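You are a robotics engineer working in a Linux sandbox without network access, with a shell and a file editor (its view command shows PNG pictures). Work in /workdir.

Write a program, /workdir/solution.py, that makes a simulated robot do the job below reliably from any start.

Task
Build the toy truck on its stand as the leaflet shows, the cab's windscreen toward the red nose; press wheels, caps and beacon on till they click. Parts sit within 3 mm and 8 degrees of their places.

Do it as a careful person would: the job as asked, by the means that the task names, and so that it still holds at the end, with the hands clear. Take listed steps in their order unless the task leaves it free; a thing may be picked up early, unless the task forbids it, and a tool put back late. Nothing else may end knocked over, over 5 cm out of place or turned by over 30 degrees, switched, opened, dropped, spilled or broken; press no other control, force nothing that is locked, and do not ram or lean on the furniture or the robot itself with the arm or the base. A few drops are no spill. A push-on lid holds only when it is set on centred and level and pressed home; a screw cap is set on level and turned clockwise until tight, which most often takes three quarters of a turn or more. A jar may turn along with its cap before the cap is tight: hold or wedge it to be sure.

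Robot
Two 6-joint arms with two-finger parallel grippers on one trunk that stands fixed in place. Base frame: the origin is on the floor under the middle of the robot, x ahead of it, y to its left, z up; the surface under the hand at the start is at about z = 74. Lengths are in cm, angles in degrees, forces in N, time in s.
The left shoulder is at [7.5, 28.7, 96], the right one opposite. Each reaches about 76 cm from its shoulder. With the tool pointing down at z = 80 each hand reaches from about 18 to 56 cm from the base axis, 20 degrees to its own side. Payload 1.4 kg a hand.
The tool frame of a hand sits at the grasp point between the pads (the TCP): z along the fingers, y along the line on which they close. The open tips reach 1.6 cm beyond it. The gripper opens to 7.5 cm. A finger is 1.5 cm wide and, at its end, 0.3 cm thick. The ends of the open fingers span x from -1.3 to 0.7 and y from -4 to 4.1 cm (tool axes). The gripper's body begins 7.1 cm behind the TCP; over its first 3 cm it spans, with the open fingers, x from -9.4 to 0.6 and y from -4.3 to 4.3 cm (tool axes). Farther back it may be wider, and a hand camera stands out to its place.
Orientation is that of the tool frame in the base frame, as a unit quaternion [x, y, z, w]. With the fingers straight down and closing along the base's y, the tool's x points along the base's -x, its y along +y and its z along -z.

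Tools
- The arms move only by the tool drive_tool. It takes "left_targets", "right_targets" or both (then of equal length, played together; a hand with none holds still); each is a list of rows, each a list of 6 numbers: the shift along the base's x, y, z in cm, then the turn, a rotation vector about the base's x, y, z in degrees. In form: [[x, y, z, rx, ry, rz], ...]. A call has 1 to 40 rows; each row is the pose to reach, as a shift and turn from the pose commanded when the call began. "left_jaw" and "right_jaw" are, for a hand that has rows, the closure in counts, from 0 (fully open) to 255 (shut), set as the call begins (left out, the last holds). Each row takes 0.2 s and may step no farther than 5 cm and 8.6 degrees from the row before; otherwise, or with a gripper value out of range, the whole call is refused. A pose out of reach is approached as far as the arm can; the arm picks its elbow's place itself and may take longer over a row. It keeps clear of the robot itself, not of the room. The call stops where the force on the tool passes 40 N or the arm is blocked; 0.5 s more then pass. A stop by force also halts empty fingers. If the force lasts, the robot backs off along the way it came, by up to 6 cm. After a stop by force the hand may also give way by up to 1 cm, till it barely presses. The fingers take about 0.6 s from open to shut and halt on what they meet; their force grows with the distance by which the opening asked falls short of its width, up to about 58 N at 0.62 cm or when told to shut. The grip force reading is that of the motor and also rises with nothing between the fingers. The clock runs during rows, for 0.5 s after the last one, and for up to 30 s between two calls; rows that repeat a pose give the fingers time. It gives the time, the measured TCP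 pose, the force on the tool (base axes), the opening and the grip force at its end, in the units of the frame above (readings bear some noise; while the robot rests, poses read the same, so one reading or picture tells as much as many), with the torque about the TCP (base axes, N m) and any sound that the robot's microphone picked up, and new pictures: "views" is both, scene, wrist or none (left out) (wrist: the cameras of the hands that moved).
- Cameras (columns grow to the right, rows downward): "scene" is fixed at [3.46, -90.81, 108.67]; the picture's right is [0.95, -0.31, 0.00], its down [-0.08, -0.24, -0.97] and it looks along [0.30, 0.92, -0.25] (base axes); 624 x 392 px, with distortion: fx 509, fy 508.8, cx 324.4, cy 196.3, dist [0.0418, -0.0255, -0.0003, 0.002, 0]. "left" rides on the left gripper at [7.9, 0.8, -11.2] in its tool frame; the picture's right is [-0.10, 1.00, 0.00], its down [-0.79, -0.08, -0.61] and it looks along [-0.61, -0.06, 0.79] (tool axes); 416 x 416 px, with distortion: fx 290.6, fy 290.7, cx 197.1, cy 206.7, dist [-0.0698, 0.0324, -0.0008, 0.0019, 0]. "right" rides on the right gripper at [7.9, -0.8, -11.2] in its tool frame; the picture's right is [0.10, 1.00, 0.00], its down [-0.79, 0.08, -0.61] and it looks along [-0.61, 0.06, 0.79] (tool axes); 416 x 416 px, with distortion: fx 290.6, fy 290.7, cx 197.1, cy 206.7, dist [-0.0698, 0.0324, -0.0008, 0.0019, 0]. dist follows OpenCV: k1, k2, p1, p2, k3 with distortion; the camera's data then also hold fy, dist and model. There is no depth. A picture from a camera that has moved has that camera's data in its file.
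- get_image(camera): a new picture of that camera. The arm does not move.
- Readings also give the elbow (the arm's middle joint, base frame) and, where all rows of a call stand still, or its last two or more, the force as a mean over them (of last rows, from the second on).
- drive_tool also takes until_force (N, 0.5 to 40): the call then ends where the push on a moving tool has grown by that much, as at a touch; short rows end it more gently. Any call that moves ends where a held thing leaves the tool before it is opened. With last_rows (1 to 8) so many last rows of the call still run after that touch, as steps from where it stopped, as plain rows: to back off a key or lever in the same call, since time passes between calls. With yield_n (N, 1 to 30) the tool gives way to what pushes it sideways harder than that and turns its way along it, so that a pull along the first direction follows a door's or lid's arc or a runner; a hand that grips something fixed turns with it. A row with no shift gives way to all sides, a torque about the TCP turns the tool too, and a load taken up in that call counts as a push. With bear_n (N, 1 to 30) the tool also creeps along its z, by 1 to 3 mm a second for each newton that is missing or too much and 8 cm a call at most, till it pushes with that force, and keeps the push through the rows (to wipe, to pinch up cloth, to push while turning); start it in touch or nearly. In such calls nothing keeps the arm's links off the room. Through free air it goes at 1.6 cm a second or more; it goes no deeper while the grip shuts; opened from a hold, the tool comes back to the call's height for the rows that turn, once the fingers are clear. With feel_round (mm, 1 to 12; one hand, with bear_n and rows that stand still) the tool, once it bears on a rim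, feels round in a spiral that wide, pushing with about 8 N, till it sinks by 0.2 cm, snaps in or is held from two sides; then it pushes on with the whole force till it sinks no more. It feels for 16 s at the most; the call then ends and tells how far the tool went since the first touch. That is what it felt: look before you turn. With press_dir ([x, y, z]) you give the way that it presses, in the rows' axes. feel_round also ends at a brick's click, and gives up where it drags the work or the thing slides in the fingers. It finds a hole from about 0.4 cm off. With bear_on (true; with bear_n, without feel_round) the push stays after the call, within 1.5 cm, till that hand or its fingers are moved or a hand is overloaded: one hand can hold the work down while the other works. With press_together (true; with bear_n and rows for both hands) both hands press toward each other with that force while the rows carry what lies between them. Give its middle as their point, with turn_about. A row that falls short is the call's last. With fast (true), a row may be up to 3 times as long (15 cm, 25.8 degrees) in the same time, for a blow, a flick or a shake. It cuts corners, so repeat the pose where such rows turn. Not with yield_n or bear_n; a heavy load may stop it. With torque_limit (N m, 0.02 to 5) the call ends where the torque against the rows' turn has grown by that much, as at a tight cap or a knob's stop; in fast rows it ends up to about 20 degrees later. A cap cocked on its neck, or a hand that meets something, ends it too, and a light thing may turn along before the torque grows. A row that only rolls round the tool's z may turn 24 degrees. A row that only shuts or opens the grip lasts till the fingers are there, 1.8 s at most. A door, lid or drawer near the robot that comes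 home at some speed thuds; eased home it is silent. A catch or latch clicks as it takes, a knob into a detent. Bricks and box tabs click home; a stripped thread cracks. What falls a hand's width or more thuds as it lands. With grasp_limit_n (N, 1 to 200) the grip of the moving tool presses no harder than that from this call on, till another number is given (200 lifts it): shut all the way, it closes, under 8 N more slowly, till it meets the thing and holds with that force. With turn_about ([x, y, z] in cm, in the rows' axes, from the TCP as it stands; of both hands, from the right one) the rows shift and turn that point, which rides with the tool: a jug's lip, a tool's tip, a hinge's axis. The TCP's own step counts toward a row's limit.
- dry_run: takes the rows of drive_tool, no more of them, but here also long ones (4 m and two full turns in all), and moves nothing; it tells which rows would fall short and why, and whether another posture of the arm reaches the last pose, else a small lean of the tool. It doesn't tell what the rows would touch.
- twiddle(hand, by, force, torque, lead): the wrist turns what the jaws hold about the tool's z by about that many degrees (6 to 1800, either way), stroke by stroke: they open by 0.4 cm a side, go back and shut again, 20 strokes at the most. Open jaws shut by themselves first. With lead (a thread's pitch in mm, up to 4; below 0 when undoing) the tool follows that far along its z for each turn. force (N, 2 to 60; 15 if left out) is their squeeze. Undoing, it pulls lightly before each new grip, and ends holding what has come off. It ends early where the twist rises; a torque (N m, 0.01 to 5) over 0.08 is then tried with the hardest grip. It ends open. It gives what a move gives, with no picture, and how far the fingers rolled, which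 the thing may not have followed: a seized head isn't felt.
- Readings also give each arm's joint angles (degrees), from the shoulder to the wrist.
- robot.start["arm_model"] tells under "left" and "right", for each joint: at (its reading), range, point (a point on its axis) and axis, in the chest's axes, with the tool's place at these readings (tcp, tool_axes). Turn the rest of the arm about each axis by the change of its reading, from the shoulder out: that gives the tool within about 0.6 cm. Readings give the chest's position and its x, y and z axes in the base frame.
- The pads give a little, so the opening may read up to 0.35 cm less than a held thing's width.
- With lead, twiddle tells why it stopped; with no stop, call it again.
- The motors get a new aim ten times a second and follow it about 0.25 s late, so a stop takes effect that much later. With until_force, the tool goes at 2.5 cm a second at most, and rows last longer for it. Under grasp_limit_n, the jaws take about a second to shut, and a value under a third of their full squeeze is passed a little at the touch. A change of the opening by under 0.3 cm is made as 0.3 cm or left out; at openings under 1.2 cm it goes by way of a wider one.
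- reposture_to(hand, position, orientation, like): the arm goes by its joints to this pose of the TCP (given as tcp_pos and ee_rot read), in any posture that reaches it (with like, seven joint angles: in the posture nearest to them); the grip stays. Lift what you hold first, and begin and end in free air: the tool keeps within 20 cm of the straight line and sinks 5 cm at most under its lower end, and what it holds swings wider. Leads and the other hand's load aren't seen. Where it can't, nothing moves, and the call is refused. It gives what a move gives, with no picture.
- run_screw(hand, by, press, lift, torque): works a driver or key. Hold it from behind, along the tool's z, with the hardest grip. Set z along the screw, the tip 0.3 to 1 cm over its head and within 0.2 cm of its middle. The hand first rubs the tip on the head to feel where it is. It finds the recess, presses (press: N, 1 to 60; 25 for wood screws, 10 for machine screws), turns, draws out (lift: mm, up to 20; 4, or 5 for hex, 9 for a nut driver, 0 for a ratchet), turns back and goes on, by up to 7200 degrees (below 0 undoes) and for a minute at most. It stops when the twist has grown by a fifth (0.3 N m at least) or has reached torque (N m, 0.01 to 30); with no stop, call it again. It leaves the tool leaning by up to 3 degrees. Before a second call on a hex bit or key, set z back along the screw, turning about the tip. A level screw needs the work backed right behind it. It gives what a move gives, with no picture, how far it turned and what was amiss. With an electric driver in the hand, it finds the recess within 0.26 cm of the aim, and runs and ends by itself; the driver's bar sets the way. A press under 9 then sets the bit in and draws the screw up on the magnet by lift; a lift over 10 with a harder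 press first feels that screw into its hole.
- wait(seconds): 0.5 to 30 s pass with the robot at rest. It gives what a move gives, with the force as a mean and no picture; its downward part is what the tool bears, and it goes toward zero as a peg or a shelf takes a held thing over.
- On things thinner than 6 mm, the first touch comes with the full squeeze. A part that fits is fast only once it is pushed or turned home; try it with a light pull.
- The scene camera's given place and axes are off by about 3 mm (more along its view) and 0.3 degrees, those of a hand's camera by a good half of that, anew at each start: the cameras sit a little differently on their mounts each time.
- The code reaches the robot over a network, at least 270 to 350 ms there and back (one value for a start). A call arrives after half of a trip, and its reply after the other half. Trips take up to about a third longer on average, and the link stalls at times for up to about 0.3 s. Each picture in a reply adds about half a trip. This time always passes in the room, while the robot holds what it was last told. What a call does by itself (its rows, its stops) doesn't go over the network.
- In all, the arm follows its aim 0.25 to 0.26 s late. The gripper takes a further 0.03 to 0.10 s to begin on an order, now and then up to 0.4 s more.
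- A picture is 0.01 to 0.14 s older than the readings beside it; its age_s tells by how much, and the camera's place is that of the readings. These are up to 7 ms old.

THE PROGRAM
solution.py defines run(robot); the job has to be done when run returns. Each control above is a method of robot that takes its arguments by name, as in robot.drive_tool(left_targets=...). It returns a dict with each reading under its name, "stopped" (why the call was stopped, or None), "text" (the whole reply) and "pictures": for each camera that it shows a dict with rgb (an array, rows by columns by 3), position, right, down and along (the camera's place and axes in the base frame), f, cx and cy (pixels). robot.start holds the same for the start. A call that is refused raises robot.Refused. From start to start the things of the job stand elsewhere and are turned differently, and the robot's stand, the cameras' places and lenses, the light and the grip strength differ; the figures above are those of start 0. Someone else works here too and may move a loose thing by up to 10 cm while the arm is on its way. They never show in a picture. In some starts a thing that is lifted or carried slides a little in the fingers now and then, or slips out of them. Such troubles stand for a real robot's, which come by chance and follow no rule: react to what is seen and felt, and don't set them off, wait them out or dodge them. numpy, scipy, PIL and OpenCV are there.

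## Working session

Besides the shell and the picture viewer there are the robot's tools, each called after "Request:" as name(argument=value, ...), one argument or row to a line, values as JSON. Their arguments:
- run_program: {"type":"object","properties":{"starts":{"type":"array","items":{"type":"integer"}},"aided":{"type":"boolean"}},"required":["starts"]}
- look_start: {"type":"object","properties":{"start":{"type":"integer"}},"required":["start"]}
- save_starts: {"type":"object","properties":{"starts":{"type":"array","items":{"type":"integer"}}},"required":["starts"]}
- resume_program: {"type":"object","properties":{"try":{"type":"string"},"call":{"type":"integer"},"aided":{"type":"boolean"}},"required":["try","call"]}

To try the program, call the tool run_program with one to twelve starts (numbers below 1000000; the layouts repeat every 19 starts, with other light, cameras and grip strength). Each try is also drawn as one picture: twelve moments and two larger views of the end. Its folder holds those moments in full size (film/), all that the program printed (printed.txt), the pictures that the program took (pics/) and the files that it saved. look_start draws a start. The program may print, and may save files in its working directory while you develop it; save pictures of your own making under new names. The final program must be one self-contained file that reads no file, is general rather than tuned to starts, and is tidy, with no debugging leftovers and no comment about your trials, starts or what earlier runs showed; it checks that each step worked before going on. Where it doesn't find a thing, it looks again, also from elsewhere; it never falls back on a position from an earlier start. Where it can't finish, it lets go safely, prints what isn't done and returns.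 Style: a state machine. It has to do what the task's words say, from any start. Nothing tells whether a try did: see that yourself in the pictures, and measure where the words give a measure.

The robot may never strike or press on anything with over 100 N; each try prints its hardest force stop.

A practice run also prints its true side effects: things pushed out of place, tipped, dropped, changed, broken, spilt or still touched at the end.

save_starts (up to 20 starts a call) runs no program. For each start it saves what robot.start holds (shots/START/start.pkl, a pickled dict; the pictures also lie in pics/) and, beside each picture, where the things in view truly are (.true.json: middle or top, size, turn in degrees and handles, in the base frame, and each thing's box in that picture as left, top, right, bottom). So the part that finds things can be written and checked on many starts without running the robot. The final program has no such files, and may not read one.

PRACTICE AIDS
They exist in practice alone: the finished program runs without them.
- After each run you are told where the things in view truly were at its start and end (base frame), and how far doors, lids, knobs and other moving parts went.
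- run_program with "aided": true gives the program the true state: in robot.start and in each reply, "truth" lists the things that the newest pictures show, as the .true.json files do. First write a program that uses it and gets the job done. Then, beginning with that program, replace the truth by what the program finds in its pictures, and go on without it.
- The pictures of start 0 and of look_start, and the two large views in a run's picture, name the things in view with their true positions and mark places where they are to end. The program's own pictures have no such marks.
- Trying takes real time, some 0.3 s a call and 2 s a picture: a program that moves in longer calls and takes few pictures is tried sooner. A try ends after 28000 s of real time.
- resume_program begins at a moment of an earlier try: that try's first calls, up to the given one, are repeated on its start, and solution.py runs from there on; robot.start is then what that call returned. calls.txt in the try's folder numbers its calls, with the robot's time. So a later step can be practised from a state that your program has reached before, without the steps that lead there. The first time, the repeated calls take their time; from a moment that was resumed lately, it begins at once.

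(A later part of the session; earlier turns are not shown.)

```bash
cd /workdir && cat src/k_job.py
```

```text
# ---------------------------------------------------------------- the job

class Job:
    """A state machine: each state is a method that gives the next one, and a setback leads to recover."""

    SURVEY = [(13, -15), (15, 3), (31, 6), (29, -14), (44, -13), (44, 5)]
    SEARCH = [(0, 0), (0, -9), (-7, 3), (7, 3), (-7, -3), (7, -3)]
    PECKS = [(0, 0), (0, 0), (0, -1), (0, 1), (1, 0), (-1, 0)]
    PATIENCE = 12

    def __init__(self, robot):
        self.scene = Scene(robot.start)
        self.hands = {name: Hand(robot, self.scene, name) for name in SIDES}
        self.hand = self.hands['right']
        self.steps, self.tour, self.mishap = [], [], False
        self.failures = self.sweeps = self.clicks = self.follows = 0
        self.seats = self.seat = self.thing = self.move = self.spin = self.tilt = self.first_sight = None
        for hand in self.hands.values():
            hand.take(robot.start)
            self.scene.check_fingers(hand.view)

    def run(self, state):
        while state:
            try:
                state = state()
            except Exception as setback:  # a computation that fails is met like a step that fails
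                print('Setback: %s.' % setback)
                self.failures += 1
                state = self.recover if self.failures < self.PATIENCE + 3 else self.finish

    # ------------------------------------------------------------ helpers

    def use(self, name):
        """Makes one hand the working one and parks the other."""
        for hand in self.hands.values():
            if hand.name != name:
                self.hand = hand
                hand.park()
        self.hand = self.hands[name]
        return self.hand

    def nearer(self, point):
        """The hand to look at a point with: the working one, unless the point is far on the other side."""
        side = self.hand.side * (1 if self.hand.side * point[1] > -8 else -1)
        return self.use('left' if side > 0 else 'right')

    def wanted(self):
        """The kinds of which not all parts are known."""
        return [kind for kind in LOOSE_KINDS if sum(thing.sure for thing in self.scene.of_kind(kind)) < kind.count]

    def reach(self):
        """How far off the mat parts are looked for."""
        return 9 + 6 * self.sweeps

    def glance(self, point, distance, steepness, azimuth=None, kinds=None, keen=False):
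        view = self.hand.look_at(point, distance, steepness * DEG, None if azimuth is None else azimuth * DEG)
        if view:
            self.scene.check_fingers(view)
            if not self.scene.leaflet:
                self.scene.find_leaflet(view)
            self.scene.discover(view, self.wanted() if kinds is None else kinds, self.reach(), keen)
        return view

    def bearing(self, point):
        """The direction, in degrees, from the working arm's shoulder to a point."""
        return np.arctan2(point[1] - self.hand.side * SHOULDER[1], point[0] - SHOULDER[0]) / DEG

    def loose(self):
        return [thing for thing in self.scene.of_kind(self.seats[0].kind) if not thing.fitted]

    def aim(self, frame):
        """The tool's pose at which the held part has this pose; a round one may spin to suit the planned grasp."""
        grip = self.hand.grip
        if self.thing.kind.spun:
            planned = inverse(self.move.grasp)
            grip = pose(grip[:3, 3], swing(planned[:3, 2], grip[:3, 2]) @ planned[:3, :3])
        return frame @ inverse(grip)

    def before(self, short, offset=0.0):
        """The tool's pose with the held part this far short of its seat."""
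        return self.aim(shifted(self.seat.pose(short, self.move.lean) @ self.spin @ self.tilt, offset))

    def ease(self):
        """Where the arm would not reach the seat, lets the part tilt a little about its leading end."""
        seat, self.tilt = self.seat, np.eye(4)
        home = seat.pose(seat.short, self.move.lean) @ self.spin
        back = home[:3, :3].T @ twist_between(self.before(seat.short), self.move.target @ self.move.grasp)[3:]
        end = home[:3, :3].T @ seat.inward * self.thing.shape.half
        for angle in np.arange(1.5, 4.6, 1.5) * DEG:
            tools = np.array([self.before(short) for short in (seat.stroke + 0.3, min(seat.stages))])
            if joint_room(self.hand.joints_for(tools)).min() > -1 * DEG:
                return
            self.tilt = about(end, turn(unit(back), min(angle, np.linalg.norm(back))))

    def slipped_out(self):
        return self.hand.opening < self.move.width - 0.45

    def watch_load(self):
        """Follows the held part in the last picture, in case it has slid in the fingers."""
        hand = self.hand
        if self.slipped_out():
            raise Setback('the %s slipped out of the fingers' % self.thing)
        fit = hand.view.fits.get(self.thing)
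        if fit and fit.expected > 8 and (fit.quality + fit.match < 1.3 or fit.surprise > 12):
            lever = carry(fit.frame[:3, 3] - apply(hand.tool, EZ))
            slide = lever @ spread([0.1, 0.01, 0.4], [1, 10, 1], axes_from(hand.tool[:3, 1], -EZ)) @ lever.T
            if self.scene.relocate(hand.view, self.thing, slide, self.first_sight):
                self.first_sight = hand.view

    def watch_base(self):
        """Makes sure in the last picture that the thing which is to take the part is still in its own seat."""
        base, view = self.seat.base, self.hand.view
        fit = view.fits.get(base.thing)
        if base.kind in (MOTOR, CAB) and fit and fit.expected > 20 and fit.quality < 0.35:
            moved = self.scene.relocate(view, base.thing, spread(0.3, 12))
            if not base.holds(self.scene.frame(base.thing)) or not moved and fit.quality < 0.2:
                base.done = False
                raise Setback('the %s may have left its place' % base.thing)

    def allow_slip(self):
        self.scene.belief.loosen(self.thing, spread([0.02, 0.002, 0.02], [0.1, 0.7, 0.1]))

    def let_go(self, parent, doubt, frame=None):
        """Opens the fingers and lifts the hand; the part is expected to stay, or to settle in the given pose."""
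        hand, belief = self.hand, self.scene.belief
        belief.hand_over(self.thing, parent)
        if frame is not None:
            belief.put(self.thing, inverse(self.scene.frame(parent)) @ frame, np.zeros((6, 6)), parent)
        belief.loosen(self.thing, doubt)
        hand.load = None
        hand.jaws(min(self.move.width + 0.6, OPEN))
        hand.rise(look=True)

    def vacate(self, seat):
        """Takes a seat to be empty again, and so the seats on its part, but for those whose parts have clicked on."""
        for other in sum(self.steps, []):
            if other.base is seat and other.thing and not other.clicked:
                self.vacate(other)
        self.scene.belief.hand_over(seat.thing, None)
        if seat.kind is DECK:
            self.scene.lead = self.scene.chassis
        if seat.kind is CAP:
            self.scene.forget(seat.thing)
        seat.thing.fitted = seat.thing.sure = seat.done = False
        seat.thing.astray, seat.thing = True, None

    def verdict(self, seat):
        """Whether the last picture shows a part in its seat; None if it cannot tell. A white cap shows by hiding its post."""
        scene, view, thing = self.scene, self.hand.view, seat.thing
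        if seat.kind is CAP:
            bare = scene.shows_post(view, apply(seat.pose(), (0, 0, 0.1)), thing)
            return None if bare is None else not bare
        if thing in view.fits and not seat.kind.spun:
            scene.relocate(view, thing, spread(0.3, 10))
        fit, share = view.fits.get(thing), scene.filling(view, thing, seat.pose())
        if share is not None and share < 0.1 or seat.kind is CAB and scene.check_ends(view, thing):
            return False
        if fit and fit.support > 6 and fit.quality + fit.match > 0.85:
            return seat.holds(scene.frame(thing))
        if seat.kind is WHEEL and fit and fit.expected > 14 and fit.quality + fit.match < 0.5 and (share or 0) < 0.6:
            return False
        if seat.kind.spun:
            return True if share is not None and share > (0.25 if seat.kind is SPACER else 0.6) else None
        return False if fit and fit.expected > 20 and fit.quality + fit.match < 0.6 else None

    def sits(self, seat):
        """Looks, from more than one side if need be, whether a part is in its seat; None if no picture tells."""
        against = 0
        for azimuth in (None, 50, -50, 0):
            if azimuth is not None or seat.thing is not self.thing:
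                point = self.scene.frame(seat.thing)[:3, 3]
                self.nearer(point)
                self.scene.belief.loosen(seat.thing, spread(0.05, 1.5))
                if not self.glance(point, 17, 60, self.bearing(point) + (azimuth or 0), []):
                    continue
            verdict = self.verdict(seat)
            if verdict:
                return True
            against += verdict is not None
            if against > 1:
                break
        return False if against else None

    def dropped_in(self, seat):
        """Whether a round part that has gone missing has ended in this seat after all."""
        seat.thing = self.scene.add(seat.kind, seat.frame, spread(0.1, 3), seat.base.thing)
        seat.thing.fitted, seat.clicked, seat.presses = True, False, 0
        found = False
        try:
            found = self.sits(seat)
        finally:
            if not found:
                self.scene.remove(seat.thing)
                seat.thing = None
        return found

    # ------------------------------------------------------------ finding things

    def find_chassis(self):
        for name, point in (('right', (45, -3)), ('left', (50, 3)), ('right', (38, -10)), ('left', (40, 8))):
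            view = self.use(name).look_at(np.r_[point, CHASSIS_LEVEL], 36, 68 * DEG, 0)
            if view and self.scene.find_chassis(view):
                self.steps = leaflet_steps(self.scene)
                self.tour = list(self.first_tour())
                return self.survey
        return self.finish

    def first_tour(self):
        """Each hand looks at the chassis from several sides, which calibrates it, and then over its half of the table."""
        for name in ('right', 'left'):
            side = SIDES[name]
            for distance, steepness, azimuth in ((28, 68, -20), (22, 50, -60), (22, 45, 10), (20, 70, -90)):
                yield name, ON_STAND[:3, 3], distance, steepness, side * azimuth, []
            yield name, ON_RESTS[:3, 3], 26, 75, 0
            for along, across in self.SURVEY:
                yield name, (-side * along, across, 0), 27, 72, 0

    def survey(self):
        """Takes the pictures of the first tour, and then looks again for the leaflet's ends and for parts that showed in part."""
        scene = self.scene
        while self.tour:
            name, point, *sight = self.tour.pop(0)
            self.use(name)
            self.glance(apply(scene.frame(scene.mat), point), *sight)
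        for azimuth, (name, side) in product((0, 40), SIDES.items()):
            if not scene.leaflet:
                self.use(name)
                self.glance(apply(scene.frame(scene.mat), (-19 * side, 10, 0)), 27, 60, side * azimuth)
        while self.follows < 10:
            self.follows += 1
            hint = scene.take_hint([kind for kind in LOOSE_KINDS if len(scene.of_kind(kind)) < kind.count], self.reach())
            if hint:
                self.nearer(hint[1])
                self.glance(hint[1], 24, 70, self.bearing(hint[1]))
        return self.choose

    def choose(self):
        """Takes up the first step of the leaflet that is not done."""
        if self.tour:
            return self.survey
        self.seats = next(filter(None, ([seat for seat in step if not seat.done] for step in self.steps)), None)
        if self.failures >= self.PATIENCE:
            return self.finish
        if not self.seats:
            return self.inspect
        for seat in self.seats:
            if seat.thing:
                self.seat, self.thing = seat, None
                return self.check
        kind = self.seats[0].kind
        if self.mishap and len(self.scene.of_kind(kind)) < kind.count:
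            return self.look_over
        if not self.loose():
            return self.search
        self.thing = max(self.loose(), key=Thing.priority)
        return self.study

    def look_over(self):
        """Looks whether a missing part has fallen on the truck, where it would be in the way."""
        scene, self.mishap = self.scene, False
        for along, azimuth in ((-4, 30), (4, -30), (-4, -30), (4, 30)):
            point = apply(scene.frame(scene.lead), along * EX)
            self.nearer(point)
            view = self.glance(point, 18, 70, self.bearing(point) + azimuth)
            if view and scene.find_on_truck(view, self.seats[0].kind):
                break
        return self.choose

    def search(self):
        """Looks for a missing part: first where there was a sign of one, then all over the table."""
        scene, kind = self.scene, self.seats[0].kind
        hint = scene.take_hint([kind], self.reach())
        if not hint and kind.spun and not self.sweeps and any(self.dropped_in(seat) for seat in self.seats):
            return self.choose
        if hint:
            views = [(hint[1], 24, 0), (hint[1], 19, 60), (hint[1], 19, -60)]
        else:
            offset = np.array(self.SEARCH[self.sweeps % len(self.SEARCH)])
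            views = [(apply(scene.frame(scene.mat), (*(offset + (-side * along, across)), 0)), 24, (50, -50, 0)[self.sweeps % 3])
                     for side in (self.hand.side, -self.hand.side) for along, across in [(0, -12), (5, 8)] + self.SURVEY]
            self.sweeps, self.failures, self.mishap = self.sweeps + 1, self.failures + 2, True
        for point, distance, azimuth in views:
            self.nearer(point)
            self.glance(point, distance, 70, self.bearing(point) + azimuth, [kind], keen=bool(hint))
            if self.loose():
                break
        return self.choose

    def study(self):
        """Looks closely at the part till two pictures agree on it and it is clear which way round it lies."""
        scene, thing = self.scene, self.thing
        self.nearer(scene.frame(thing)[:3, 3])
        agreed = 0
        for azimuth in (-40, 40, -90, 90, 0):
            frame = scene.frame(thing)
            bearing, steepness = self.bearing(frame[:3, 3]) + azimuth, 62
            if thing.kind in HOLLOW and not thing.ends_known and abs(frame[2, 2]) < 0.6 and azimuth:
                along = np.arctan2(frame[1, 2], frame[0, 2]) / DEG
                bearing, steepness = bearing + (along - bearing + 90) % 180 - 90, 45
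            view = self.glance(frame[:3, 3], 19, steepness, bearing)
            if thing not in scene.things:
                return self.choose
            if view and scene.review(view, thing):
                agreed += 1
                if not thing.way_known:
                    scene.check_ends(view, thing)
                if thing.way_known or agreed > 2:
                    thing.sure = True
                    scene.settle(thing)
                    return self.plan
            if thing.misses > 1:
                break
        scene.forget(thing)
        raise Setback('the %s is not to be seen clearly' % thing)

    def plan(self):
        self.move = Planner(self.scene, self.thing, self.seats, self.failures).plan()
        if not self.move:
            self.thing.troubles += 1
            if self.thing.troubles > 1:
                self.scene.forget(self.thing)
            raise Setback('no way to take the %s' % self.thing)
        self.seat = self.move.seat
        if self.seat:
            self.spin = inverse(self.seat.pose(self.seat.short, self.move.lean)) @ self.move.target
        return self.pick

    # ------------------------------------------------------------ carrying

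    def pick(self):
        scene, thing, move = self.scene, self.thing, self.move
        scene.belief.values[thing] = scene.belief.values[thing] @ inverse(scene.frame(thing)) @ move.source
        hand = self.use(move.hand)
        up = upward(move.source @ move.grasp)
        hand.hover(shifted(scene.frame(thing) @ move.grasp, 3.5 * up), look=True, opening=move.opening)
        if thing not in scene.things:
            return self.choose
        thing.doubted = thing.misses > 0 and not thing.doubted
        if thing.doubted:
            return self.study
        hand.take_slack(-up)
        hand.approach(shifted(scene.frame(thing) @ move.grasp, 1.3 * up), -up, 2.0, look=True)
        if thing not in scene.things:
            raise Setback('the %s is gone' % thing)
        hand.approach(scene.frame(thing) @ move.grasp, -up, 1.3)
        hand.shut(thing.kind.grip)
        if not -0.45 < hand.opening - move.width < 0.2:
            hand.jaws(move.opening)
            thing.troubles += 1
            scene.belief.loosen(thing, spread(0.5, 15))
            raise Setback('the fingers missed the %s' % thing)
        scene.grasp(hand.name, thing, move.grasp[:3, 1])
        hand.load, thing.astray = thing, False
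        thing.carries += 1
        self.failures += thing.carries > 4
        self.first_sight = hand.look()
        hand.rise(look=True)
        self.watch_load()
        return self.bring if move.seat else self.put_down

    def put_down(self):
        """Sets the part down on the mat, to take it again in a better way."""
        hand, target = self.hand, self.move.target
        self.allow_slip()
        hand.hover(self.aim(shifted(target, 2 * EZ)), look=True)
        self.watch_load()
        hand.take_slack(-EZ)
        hand.advance(self.aim(target), 0.5)
        self.let_go(None, spread(0.2, 10))
        return self.study if self.thing in self.scene.things and not self.move.seat else self.choose

    def bring(self):
        """Carries the part to a point above the mouth of its seat."""
        hand, seat = self.hand, self.seat
        self.tilt = np.eye(4)
        self.allow_slip()
        hand.hover(shifted(self.before(seat.stroke + 1.0), seat.lift * EZ), look=True)
        self.watch_load()
        self.watch_base()
        if self.scene.check_ends(hand.view, self.thing):
            half_turn = HALF_TURNS[seat.kind]
            self.move.source, self.move.grasp = self.move.source @ half_turn, half_turn @ self.move.grasp
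            raise Setback('the %s is the wrong way round' % self.thing)
        hand.take_slack(seat.inward)
        return self.insert

    def line_up(self, offset):
        """Brings the part up to the mouth, again and again, till the pictures show it in line."""
        hand, seat, shape = self.hand, self.seat, self.thing.shape
        unplaced = held_up = 0
        for attempt in range(12):
            self.ease()
            hand.approach(self.before(seat.stroke + 0.3, offset), seat.inward, sway=0.2, learn=max(0.8 / (1 + attempt / 2), 0.35),
                          look=True)
            self.watch_load()
            self.watch_base()
            error = twist_between(hand.tool, self.before(seat.stroke + 0.3, offset))
            points = apply(self.scene.frame(self.thing), -shape.half[2:, None] * EZ if self.thing.kind.spun else shape.corners)
            misses = np.cross(error[:3] + np.cross(error[3:], points - hand.tool[:3, 3]), seat.inward)
            placed = hand.view.anchored or hand.sees(self.scene.lead)
            if placed and np.linalg.norm(misses, axis=1).max() < 0.04 + 0.004 * shape.radius + 0.012 * min(attempt, 7):
                return
            unplaced += not placed
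            held_up = held_up + 1 if error[:3] @ seat.inward > 0.25 else 0
            if unplaced > 1 or held_up > 2:
                break
        raise Setback('the %s does not line up with its place' % self.thing)

    def slides_in(self, offset):
        """Pushes the part in by stages, so lightly that it stops at what it meets. Tells whether it went all the way."""
        hand, seat, scene = self.hand, self.seat, self.scene
        planned = seat.pose(0, self.move.lean)[:3, 3]
        for stage, limit in seat.stages.items():
            self.allow_touch()
            hand.advance(self.before(stage, offset), look=True)
            place, home = scene.frame(self.thing)[:3, 3], seat.pose(0, self.move.lean)[:3, 3]
            left = max((planned - place) @ seat.inward, (home - place) @ seat.inward)
            aside = np.linalg.norm(np.cross(place - home, seat.inward))
            if left > limit or aside > 0.4 or self.slipped_out():
                return False
        return True

    def allow_touch(self):
        """Allows for the light things of the truck to give way to a touch."""
        self.scene.jostle(0.5)
        if self.seat.kind is WHEEL:
            self.scene.belief.loosen(self.seat.base.thing, spread([0.03, 0.07, 0.02], [2.5, 0.2, 0.7]))

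    def insert(self):
        """Lines the part up and slides it in; where it is held up, it backs off and tries a little aside."""
        hand, seat = self.hand, self.seat
        self.clicks = hand.clicks
        for peck in self.PECKS:
            offset = self.scene.frame(seat.base.thing)[:3, :2] @ peck * 0.08
            self.line_up(offset)
            if self.slides_in(offset):
                if seat.kind in (CAP, BEACON):
                    self.push_home(self.before(0.1, offset), hand.grip[:3, 3])
                    if hand.clicks == self.clicks and self.failures < 2:
                        raise Setback('the %s did not click' % self.thing)
                return self.release
            hand.advance(self.before(seat.stroke + 0.6, offset), 0.5)
            self.allow_touch()
            self.allow_slip()
        raise Setback('the %s does not go in' % self.thing)

    def release(self):
        seat, thing = self.seat, self.thing
        seat.thing, thing.fitted = thing, True
        seat.clicked, seat.presses = self.hand.clicks > self.clicks, 0
        self.allow_touch()
        short = seat.short if seat.push_fit and not seat.clicked else 0
        self.let_go(seat.base.thing, spread(0.04, 1) if seat.clicked else spread(0.1, 3), seat.pose(short) @ self.spin)
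        return self.check

    def check(self):
        """Makes sure by sight that the part sits in its seat; a push fit has to have clicked, or be seen to be home."""
        seat = self.seat
        sits, unheard = self.sits(seat), seat.push_fit and not seat.clicked
        home = sits and seat.left(self.scene.frame(seat.thing)) < 0.1
        if sits is False or unheard and not home and seat.presses > (3 if sits else 1):
            if seat.clicked and seat.base.base and self.sits(seat.base) is False:
                seat = seat.base
            self.vacate(seat)
            raise Setback('the %s does not sit in its place' % seat.kind)
        self.thing = seat.thing
        self.watch_base()
        if unheard and (seat.presses < 2 or not home):
            return self.squeeze if seat.kind is WHEEL else self.press
        if seat.kind is DECK:
            self.scene.lead = seat.thing
        if seat.kind is CAB:
            self.scene.belief.put(seat.thing, seat.frame, spread([0.06, 0.06, 0.02], [0.3, 0.3, 1.5]), seat.base.thing)
        seat.done, self.failures, self.sweeps, self.mishap = True, 0, 0, False
        return self.choose

    # ------------------------------------------------------------ pressing home

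    def come_down(self, poses, opening, without):
        """Brings a hand to just above the best of these poses, and gives that pose as the last picture has it."""
        scene, base = self.scene, self.seat.base.thing
        name, tool = best_pose(scene, poses, opening, without, self.hand.name, min(0.08 * self.failures, 0.3))
        local, up = inverse(scene.frame(base)) @ tool, upward(tool) if opening else EZ
        hand = self.use(name)
        hand.hover(shifted(tool, 3 * up), look=True, opening=opening)
        self.watch_base()
        hand.take_slack(-up)
        hand.approach(shifted(scene.frame(base) @ local, 1.2 * up), -up, 1.8, look=True)
        return scene.frame(base) @ local

    def squeeze(self):
        """Presses a wheel onto its axle between the fingers, so that nothing pushes on the truck."""
        seat = self.seat
        tool = self.come_down(squeezing_poses(seat), 5.2, [seat.thing, seat.base.thing])
        hand = self.hand
        hand.approach(tool, -upward(tool), 1.2)
        self.clicks = hand.clicks
        hand.shut()
        missing = hand.opening < 3.5
        hand.jaws(5.0)
        if missing:
            self.vacate(seat)
            raise Setback('the wheel is not on its axle')
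        return self.pressed()

    def press(self):
        """Presses a cap or the beacon down with the shut fingertips."""
        tool = self.come_down(pressing_poses(self.seat), 0, [self.seat.thing])
        hand = self.hand
        hand.approach(shifted(tool, 0.4 * EZ), -EZ, 0.8)
        self.clicks = hand.clicks
        hand.advance(tool)
        self.push_home(shifted(tool, -0.1 * EZ), FINGERTIPS)
        return self.pressed()

    def push_home(self, tool, point):
        """Pushes down at a point of the hand, and then harder, till there is a click."""
        for force in (18, 28):
            if self.hand.clicks == self.clicks:
                self.hand.push(tool, point, -force * EZ)

    def pressed(self):
        seat, clicked = self.seat, self.hand.clicks > self.clicks
        seat.clicked, seat.presses = clicked, seat.presses + 1
        self.allow_touch()
        if clicked:
            self.scene.belief.put(seat.thing, seat.frame, spread(0.04, 1), seat.base.thing)
        self.hand.rise(look=True)
        if not clicked:
            raise Setback('the %s did not click' % self.thing)
        return self.check

    # ------------------------------------------------------------ setbacks and the end

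    def recover(self):
        """Backs off, and gets the hand empty: a held part goes back to where it was taken."""
        hand, scene = self.hand, self.scene
        self.mishap = self.mishap or bool(scene.lead) and np.linalg.norm(hand.tool[:2, 3] - scene.frame(scene.lead)[:2, 3]) < 16
        if hand.load and self.slipped_out():
            scene.forget(hand.load)
            hand.load = None
        if hand.tool[2, 3] < CRUISE + 4:
            hand.rise(2.8)
        if not hand.load:
            return self.choose if self.steps else self.find_chassis
        self.thing.troubles += 1
        self.move.target = shifted(self.move.source, 0.1 * EZ)
        return self.put_down

    def inspect(self):
        """Looks once more at the parts that merely rest in their places, which later work may have shifted."""
        self.thing = None
        for seat in sum(self.steps, []):
            if seat.kind in (BATTERY, CAB) and self.sits(seat) is False:
                self.vacate(seat)
                raise Setback('the %s has left its place' % seat.kind)
        return self.finish

    def finish(self):
        """Takes the hands away, and tells what is not done."""
        for step in self.steps:
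            if not all(seat.done for seat in step):
                print('Not done: %d of %d, %s.' % (sum(not seat.done for seat in step), len(step), step[0].kind))
        if not self.steps:
            print('Not done: the chassis was not found.')
        for hand in sorted(self.hands.values(), key=lambda hand: hand is not self.hand):
            with suppress(Exception):
                if hand.load:
                    hand.set_down()
            for _ in range(3):
                with suppress(Exception):
                    hand.park()
                    break
                with suppress(Exception):
                    hand.rise()
        return None
```

```bash
cd /workdir && cat src/h_room.py src/i_hand.py
```

```text
# ---------------------------------------------------------------- keeping clear

OPEN = 7.5
CRUISE = MAT_LEVEL + 5.5
HIGH_JOINTS = np.array([0, 0, 95, 75, 90, 0]) * DEG
REST_JOINTS = np.array([-35, -5, 98, 77, 90, 0]) * DEG
DECK_RESTS = Shape([box(-7, 7, -2, 2, -1.4, -0.45, 'any')], step=0.5)


def arm_balls(side, joints):
    """Balls (x, y, z, radius) that cover an arm from its shoulder to its fingertips."""
    points, _, tool = arm_chain(side, joints)
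    knee = points[2] + (points[3] - points[2]) * 0.2
    stretches = [(points[1], points[2], 5.0, 6), (knee, points[3], 5.0, 6), (points[3], points[4], 4.0, 3)]
    balls = [np.c_[np.linspace(a, b, count), np.full(count, radius)] for a, b, radius, count in stretches]
    hand = np.array([[-4.4, 0, -13, 3.5], [-4.4, 0, -8, 5], [-6.5, 3.5, -6.5, 3.3], [-6.5, -3.5, -6.5, 3.3],
                     [-1.5, 3.5, -6, 3.3], [-1.5, -3.5, -6, 3.3], [-1.2, 2, -1.5, 3], [-1.2, -2, -1.5, 3],
                     [3, 0, -13, 2], [8.5, 0, -12.3, 2.8]])
    return np.concatenate(balls + [np.c_[apply(tool, hand[:, :3]), hand[:, 3]]])


def ball_gap(some, others):
    return (np.linalg.norm(some[:, None, :3] - others[:, :3], axis=2) - some[:, 3:] - others[:, 3]).min()


class Room:
    """What one hand must keep clear of, as things now lie; alone, with the other arm taken to be at rest."""

    FAR = 1.5

    def __init__(self, scene, hand, without=(), alone=False):
        self.scene, self.hand, self.side = scene, hand, SIDES[hand]
        self.items = [(PLATFORM, np.eye(4))]
        self.walls = list(self.items)
        for thing in scene.things:
            if thing not in without and scene.holder(thing) != hand:
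                self.items.append((thing.shape, scene.frame(thing)))
        if scene.mat:
            self.items.append((DECK_RESTS, scene.frame(scene.mat) @ ON_RESTS))
        if scene.leaflet:
            self.walls.append((LEAFLET.shape, scene.frame(scene.leaflet)))
        elif scene.chassis:
            self.walls += [(LEAFLET.shape, scene.frame(scene.chassis) @ pose((x, 13, -3))) for x in (-8, 8)]
            self.items += self.walls[1:]
        self.backs = [inverse(frame) for _, frame in self.items]
        self.middles = np.array([apply(frame, shape.middle) for shape, frame in self.items])
        self.radii = np.array([shape.radius for shape, _ in self.items])
        self.cloud = np.concatenate([apply(frame, shape.cloud) for shape, frame in self.items])
        other = 'left' if hand == 'right' else 'right'
        self.other_arm = arm_balls(-self.side, REST_JOINTS if alone else scene.belief.joints[other])
        self.apart = min(5.5, ball_gap(arm_balls(self.side, scene.belief.joints[hand]), self.other_arm) - 0.3)

    def gap(self, shape, frame, floor=True):
        """The distance, up to FAR, between a shape at this pose and all things, the table among them."""
        points = apply(frame, shape.cloud)
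        gap = min(self.FAR, points[:, 2].min() - TABLE_LEVEL) if floor else self.FAR
        near = np.linalg.norm(self.middles - apply(frame, shape.middle), axis=1) < self.radii + shape.radius + gap
        for index in np.flatnonzero(near):
            other = self.items[index][0]
            local = other.near(apply(self.backs[index], points), gap)
            if len(local):
                gap = min(gap, other.distance(local).min())
            if gap < -0.2:
                return gap
        local = shape.near(apply(inverse(frame), self.cloud), gap)
        return min(gap, shape.distance(local).min()) if len(local) else gap

    def arm_fits(self, joints, spare=1.5):
        """Whether the arm's links are clear of the table, the leaflet, the robot and the other arm."""
        balls = arm_balls(self.side, joints)
        links = balls[6:15]
        if (links[:, 2] - links[:, 3]).min() < MAT_LEVEL + 3:
            return False
        if any((shape.distance(apply(inverse(frame), links[:, :3])) < links[:, 3]).any() for shape, frame in self.walls):
            return False
        mount = [[*(SHOULDER * [1, self.side, 1] + up * EZ), 6.5] for up in (-8, -4, 0, 3)]
        return (ball_gap(balls, self.other_arm) > self.apart + spare
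                and ball_gap(balls[15:], np.r_[mount, balls[:5]]) > 0.25 + spare / 2)

    def in_view(self, tool, point):
        """Whether neither the robot nor the leaflet stands between the hand's camera and a point."""
        eye = apply(tool, self.scene.mounts[self.hand][:3, 3])
        return not any(shape.hides(apply(inverse(frame), eye), apply(inverse(frame), [point]), 0.7, 3)[0]
                       for shape, frame in self.walls)

    def hand_gap(self, tool, opening, load=None):
        """The least distance of the hand, and of a load (shape, pose in the tool), from all things."""
        gap = self.gap(hand_shape(self.side, round(opening, 1)), tool)
        return min(gap, self.gap(load[0], tool @ load[1])) if load and gap > 0 else gap

    def lowest(self, tool, opening, load):
        points = apply(tool, hand_shape(self.side, round(opening, 1)).corners)
        return min(points[:, 2].min(), apply(tool @ load[1], load[0].corners)[:, 2].min() if load else np.inf)

    def route(self, start, end, opening, load=None, margin=1.0):
        """Joint readings that lead from start to end clear of everything, or None.

        Far from both ends the way runs higher than any part that may lie unseen on the mat.
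        """
        belief = self.scene.belief
        ends = belief.tool_at(self.hand, np.array([start, end]))
        slack = np.array([min(self.hand_gap(tool, opening, load), margin) - 0.2 for tool in ends])
        lows = np.array([self.lowest(tool, opening, load) for tool in ends])

        def clear(a, b):
            path = between(self.side, a, b, 1.5, 5 * DEG)
            tools = belief.tool_at(self.hand, path)
            for index in np.argsort(np.arange(len(path)) % 4):
                away = tools[index, :3, 3] - ends[:, :3, 3]
                needed = min(margin, *(slack + 0.15 * (np.linalg.norm(away, axis=1) - 3.5).clip(0)))
                height = min(CRUISE - 1, *(lows - 0.7 + 0.6 * np.linalg.norm(away[:, :2], axis=1)))
                if (self.lowest(tools[index], opening, load) < height or not self.arm_fits(path[index], 0)
                        or self.hand_gap(tools[index], opening, load) < needed):
                    return False
            return True

        def raised(joints, level):
            """A stop straight above these joint readings, with the hand's lowest point at a level."""
            tool = belief.tool_at(self.hand, joints)
            height = level - self.lowest(tool, opening, load)
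            stop = belief.joints_near(self.hand, shifted(tool, height * EZ))
            return stop if height > 0.1 and joint_room(stop) > 0 else joints

        def arch(low, high, via=None):
            """Stops over both ends, and between them so that the way does not sag."""
            levels = np.maximum(lows, CRUISE) + [low, high]
            first, last = raised(start, levels[0]), raised(end, levels[1])
            shares = (0.25, 0.5, 0.75) if np.linalg.norm(last - first) > 30 * DEG else ()
            middle = [raised(first + share * (last - first), np.interp(share, [0, 1], levels)) for share in shares]
            return [first, *(middle if via is None else [via]), last]

        def detours():
            yield []
            for low, high in ((0, 0), (3, 0), (0, 3), (3, 3), (7, 3), (3, 7), (7, 7), (12, 12)):
                yield arch(low, high)
            for height in (3, 8, 14):
                yield arch(height, height, HIGH_JOINTS)
            chance = np.random.default_rng(0)
            for _ in range(25):
                via = (start + end) / 2 + chance.normal(size=6) * [0.4, 0.3, 0.4, 0.4, 0.4, 0.6] - [0, 0.3, 0, 0, 0, 0]
                if joint_room(via) > 0:
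                    yield arch(4, 4, via)

        for detour in detours():
            legs = [(a, b) for a, b in zip([start] + detour, detour + [end]) if a is not b]
            if all(clear(a, b) for a, b in legs):
                path = np.concatenate([[start]] + [between(self.side, a, b, 4.0, 7.5 * DEG) for a, b in legs])
                return eased(self.side, path)
        return None


class Relief:
    """The height of everything in a room over a grid on the floor."""

    CELL, CORNER, SIZE = 0.2, np.array([0.0, -75.0]), np.array([475, 750])

    def __init__(self, room):
        self.heights = np.full(self.SIZE, TABLE_LEVEL, np.float32)
        for shape, frame in room.items:
            for solid in shape.solids:
                corners = apply(frame, solid.corners)
                low, high = self.cells(corners.min(axis=0) - 0.3), self.cells(corners.max(axis=0) + 0.3) + 1
                window = slice(low[0], high[0]), slice(low[1], high[1])
                x, y = self.CORNER[:, None, None] + self.CELL * np.mgrid[window]
                self.heights[window] = np.maximum(self.heights[window], solid.top(frame, x, y, 0.05))

    def cells(self, points):
        return np.clip((points[..., :2] - self.CORNER) / self.CELL + 0.5, 0, self.SIZE - 1).astype(int)

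    def above(self, points):
        """How high each point is over what lies under it."""
        cells = self.cells(points)
        return points[..., 2] - self.heights[cells[..., 0], cells[..., 1]]


def eased(side, path):
    """The steps of a path after its first point, made shorter near its end and held at its sharp turns."""
    points = arm_chain(side, path)[2][:, :3, 3]
    steps, result = np.diff(points, axis=0), []
    for index, step in enumerate(steps):
        if index and min(np.linalg.norm(steps[index - 1:index + 1], axis=1)) > 0.7 and angle_between(steps[index - 1], step) > 45 * DEG:
            result.append(path[index])
        near = np.linalg.norm(points[index + 1] - points[-1]) < 3
        result += list(between(side, path[index], path[index + 1], 1.5, 4 * DEG)) if near else [path[index + 1]]
    return np.array(result)


def between(side, start, end, shift, angle):
    """Even steps of the joints from start to end, in none of which the tool goes farther than this."""
    tools = arm_chain(side, np.linspace(start, end, 9))[2]
    shifts = np.linalg.norm(np.diff(tools[:, :3, 3], axis=0), axis=1)
    angles = np.arccos(np.clip(((tools[1:, :3, :3] * tools[:-1, :3, :3]).sum(axis=(1, 2)) - 1) / 2, -1, 1))
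    count = int(np.ceil(8 * max(shifts.max() / shift, angles.max() / angle, 1e-6)))
    return np.linspace(start, end, count + 1)[1:]

# ---------------------------------------------------------------- moving a hand

class Setback(Exception):
    """A step did not work; the job looks again and tries anew."""


def steps_between(start, end, shift, angle):
    """Even steps from one pose to another, none longer than this."""
    change = twist_between(start, end)
    count = int(np.ceil(max(np.linalg.norm(change[:3]) / shift, np.linalg.norm(change[3:]) / angle, 1e-6)))
    return [twisted(start, change * (k + 1) / count) for k in range(count)]


def upward(tool):
    """The way up in the plane of the fingers, along which they pass clear of what lies between them."""
    return unit(EZ - tool[2, 1] * tool[:3, 1])


class Hand:
    """Moves one arm by the corrected kinematics, and takes its pictures into the scene."""

    LAG = np.r_[[0.35] * 3, [1.2 * DEG] * 3]
    FRICTION = np.array([0.04, 0.3, 0.28, 0.28, 0.1, 0.15]) * DEG
    STIFFNESS = np.array([7, 7.5, 6, 0.25, 0.22, 0.18]) / DEG

    def __init__(self, robot, scene, name):
        self.robot, self.scene, self.name, self.side = robot, scene, name, SIDES[name]
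        self.command = read_pose(robot.start, name)
        self.reading, self.view = robot.start, None
        self.load, self.lead, self.clicks = None, np.zeros(6), 0

    def __repr__(self):
        return self.name

    @property
    def joints(self):
        return self.scene.belief.joints[self.name]

    @property
    def tool(self):
        return self.scene.frame(self.name)

    @property
    def opening(self):
        return self.scene.openings[self.name]

    @property
    def grip(self):
        """The held thing's pose in the tool frame."""
        return self.scene.belief.values[self.load]

    def joints_for(self, tools):
        return self.scene.belief.joints_for(self.name, tools)

    def play(self, aims, look=False, opening=None, rest=1, touching=False, **options):
        """Plays poses of the tool, as the motors read them, as rows. Tells whether all were reached."""
        aims = [step for start, end in zip([self.command, *aims], aims) for step in steps_between(start, end, 4.6, 8 * DEG)]
        while True:
            rows = []
            while aims and len(rows) < 36 - rest and (not rows or np.linalg.norm(rows[-1][3:]) < 150):
                aim = aims.pop(0)
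                rows.append(twist_between(self.command, aim) / [1, 1, 1, DEG, DEG, DEG])
            rows = [row.round(3).tolist() for row in rows + rows[-1:] * (0 if aims else rest)]
            arguments = {self.name + '_targets': rows, 'views': 'wrist' if look and not aims else 'none', **options}
            if opening is not None:
                arguments[self.name + '_jaw'] = int(np.clip(round(255 * (1 - opening / 7.6)), 0, 255))
            try:
                self.take(self.robot.drive_tool(**arguments))
            except self.robot.Refused as refusal:
                raise Setback('a move was refused (%s)' % refusal) from refusal
            reached = not self.reading['stopped'] and 'out of reach' not in self.reading['text']
            read = read_pose(self.reading, self.name)
            lag = twist_between(read, aim) * reached
            self.command = twisted(read, lag if touching else np.clip(lag, -self.LAG, self.LAG))
            if not reached or not aims:
                return reached

    def drive(self, path, *arguments, **options):
        """Goes along a path of joint readings."""
        return self.play(arm_chain(self.side, np.array(path))[2], *arguments, **options)

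    def take_slack(self, direction):
        """Sets the lead that the joints need against their friction while the tool goes this way."""
        tool = self.tool
        change = self.joints_for(tool) - self.joints_for(shifted(tool, -0.7 * direction))
        slack = np.clip(np.nan_to_num(change) / 2, -self.FRICTION, self.FRICTION)
        self.lead = twist_between(*arm_chain(self.side, np.array([self.joints, self.joints + slack]))[2])

    def creep(self, path, **options):
        """Goes along a path of joint readings with the lead added, and keeps pushing on what it meets."""
        return self.play([twisted(aim, self.lead) for aim in arm_chain(self.side, path)[2]], touching=True, **options)

    def approach(self, tool, direction, run=0.7, sway=0.0, learn=0.8, **options):
        """Comes to a pose with a run-up, so that friction holds each joint back as it did the last time.

        Of what the tool then misses, the share learn is added to the lead.
        """
        run_up = sway * unit(np.cross(tool[:3, 3] - SHOULDER * [1, self.side, 1], EZ)) - run * direction
        while run > 0.1 and joint_room(self.joints_for(shifted(tool, run_up))) < 0:
            run, run_up = 0.7 * run, 0.7 * run_up
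        path = self.reachable([shifted(tool, share * run_up) for share in (0.6, 0.3, 0)])
        path = np.concatenate([self.line(shifted(tool, run_up)), path])
        if not self.creep(path, **options):
            raise Setback('the %s hand was held up' % self.name)
        miss = twist_between(*arm_chain(self.side, np.array([self.joints, path[-1]]))[2])
        self.lead = np.clip(self.lead + learn * miss, -2 * self.LAG, 2 * self.LAG)
        self.lead[:3] -= max(self.lead[:3] @ direction - 0.4, 0) * direction

    def advance(self, tool, step=0.3, **options):
        """Goes on in the way of the last approach; what it meets is pushed only by the give of the joints."""
        return self.creep(self.line(tool, step), **options)

    def give(self, joints, point, force):
        """How far the joints give when the hand pushes with this force (N) at a point in the tool frame."""
        points, axes, tool = arm_chain(self.side, joints)
        return np.cross(axes, apply(tool, point) - points) @ force / 100 / self.STIFFNESS

    def push(self, tool, point, force):
        """Holds a pose while the force builds up, and then lets the force go again."""
        joints = self.reachable([tool])[0]
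        shares = np.r_[np.linspace(0, 1, 9), 1, 1, np.linspace(1, 0, 6)][:, None]
        self.creep(joints + shares * self.give(joints, point, force))

    def take(self, reading):
        self.reading = reading
        self.clicks += any(sound in str(reading.get('heard')) for sound in ('snap', 'click'))
        self.scene.read(reading)
        if self.name in reading['pictures']:
            self.view = self.scene.observe(self.name, reading['pictures'][self.name])

    def look(self):
        self.view = self.scene.observe(self.name, self.robot.get_image(camera=self.name)['pictures'][self.name])
        return self.view

    def sees(self, thing):
        """Whether the last picture showed the thing where it is believed to be."""
        return thing in self.view.fits and self.view.fits[thing].taken

    def jaws(self, opening, look=False):
        self.play([self.command], look, opening, rest=2, touching=True)

    def shut(self, force=200):
        """Shuts the fingers, with no more than this force (N) till they are next shut."""
        self.play([self.command], opening=0, rest=2, touching=True, grasp_limit_n=force)

    def park(self):
        if np.abs(self.joints - REST_JOINTS).max() > 3 * DEG:
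            self.travel(REST_JOINTS)

    def set_down(self):
        """Lowers the held thing onto what lies under it, and lets go."""
        height = Relief(self.room()).above(apply(self.scene.frame(self.load), self.load.shape.cloud)).min()
        self.advance(shifted(self.tool, -height * EZ), 0.7)
        self.scene.belief.hand_over(self.load, None)
        self.load = None
        self.jaws(min(self.opening + 0.8, OPEN))
        self.rise()

    def room(self, without=()):
        return Room(self.scene, self.name, without)

    def route(self, joints, opening=None, room=None):
        load = (self.load.shape, self.grip) if self.load else None
        return (room or self.room()).route(self.joints, joints, max(self.opening, opening or 0), load)

    def hover(self, tool, **options):
        """Goes to, or nearly to, a pose in free air."""
        joints = self.scene.belief.joints_near(self.name, tool)
        if joint_room(joints) < -2 * DEG:
            raise Setback('the %s hand cannot reach that far' % self.name)
        self.travel(joints, **options)

    def travel(self, joints, look=False, opening=None, path=None):
        """Goes to these joint readings by a clear way."""
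        path = self.route(joints, opening) if path is None else path
        if path is None:
            raise Setback('no clear way for the %s hand' % self.name)
        path = np.r_[[self.joints], path]
        if not self.drive(path[1:], look, opening, rest=2 if look else 0):
            if 'left the tool' in str(self.reading['stopped']):
                self.jaws(0)
                raise Setback('the %s slipped out of the fingers' % self.load)
            passed = np.linalg.norm(path - self.joints, axis=1).argmin()
            self.drive(path[max(passed - 1, 0)::-1][:4])
            raise Setback('the %s hand was held up on its way' % self.name)

    def reachable(self, tools):
        path = self.joints_for(np.array(tools))
        if joint_room(path).min() < -2 * DEG:
            raise Setback('the %s hand cannot reach that far' % self.name)
        return path

    def line(self, tool, step=1.5):
        """Joint readings along the straight way to a tool pose, as far as it is within reach."""
        tools = steps_between(self.tool, tool, step, 5 * DEG)
        path = self.joints_for(np.array(tools))
        return np.r_[[self.joints], path[joint_room(path) > -2 * DEG]][-len(tools):]

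    def rise(self, height=3.5, **options):
        """Lifts the hand, as far as it reaches: straight up with a load, else along the fingers."""
        way = EZ if self.load else upward(self.tool)
        tools = [shifted(self.tool, up * way) for up in np.arange(0.35, height + 0.1, 0.7)]
        path = np.r_[self.joints_for(np.array(tools[:2])), [self.scene.belief.joints_near(self.name, tool) for tool in tools[2:]]]
        return self.drive([self.joints, *path[joint_room(path) > -2 * DEG]], **options)

    def viewpoints(self, target, distance, steepness=None, azimuth=None, aside=21 * DEG):
        """Joint readings from which the camera sees a point from about this distance, the best first.

        The sight is wished to fall this steeply and to run along this azimuth.
        """
        mount = self.scene.belief.values[self.name, 'camera']
        sight = np.array([-np.sin(aside), 0, np.cos(aside)])
        yaws, tilts, rolls = (grid.ravel() * DEG for grid in np.meshgrid(np.arange(-180, 180, 15), np.arange(-40, 51, 10),
                                                                        (-25, 0, 25)))
        rotations = axis_turns(2, yaws) @ axis_turns(0, rolls) @ axis_turns(1, -tilts) @ DOWN
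        sights = rotations @ sight
        tools = np.tile(np.eye(4), (len(rotations), 1, 1))
        tools[:, :3, :3], tools[:, :3, 3] = rotations, target - distance * sights - rotations @ mount[:3, 3]
        joints = self.joints_for(tools)
        costs = 0.25 * np.linalg.norm(joints - self.joints, axis=1) + 0.3 * np.abs(rolls)
        if steepness is not None:
            costs += 2 * np.abs(np.arcsin(-sights[:, 2]) - steepness)
        if azimuth is not None:
            costs += np.abs((np.arctan2(sights[:, 1], sights[:, 0]) - azimuth + np.pi) % (2 * np.pi) - np.pi)
        fine = joint_room(joints) > 4 * DEG
        return [(joints[index], tools[index]) for index in np.argsort(costs) if fine[index]]

    def look_at(self, target, distance, steepness=None, azimuth=None, margin=1.4):
        """Takes the camera to a place from which it sees a point, and gives the view, or None."""
        room, tried = self.room(), 0
        load = (self.load.shape, self.grip) if self.load else None
        for reach in (distance, distance + 4, distance + 9):
            for joints, tool in self.viewpoints(target, reach, steepness, azimuth):
                if room.in_view(tool, target) and room.arm_fits(joints) and room.hand_gap(tool, self.opening, load) > margin:
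                    path, tried = self.route(joints, room=room), tried + 1
                    if path is not None:
                        self.travel(joints, look=True, path=path)
                        return self.view
                    if tried > 5:
                        return None
        return None
```

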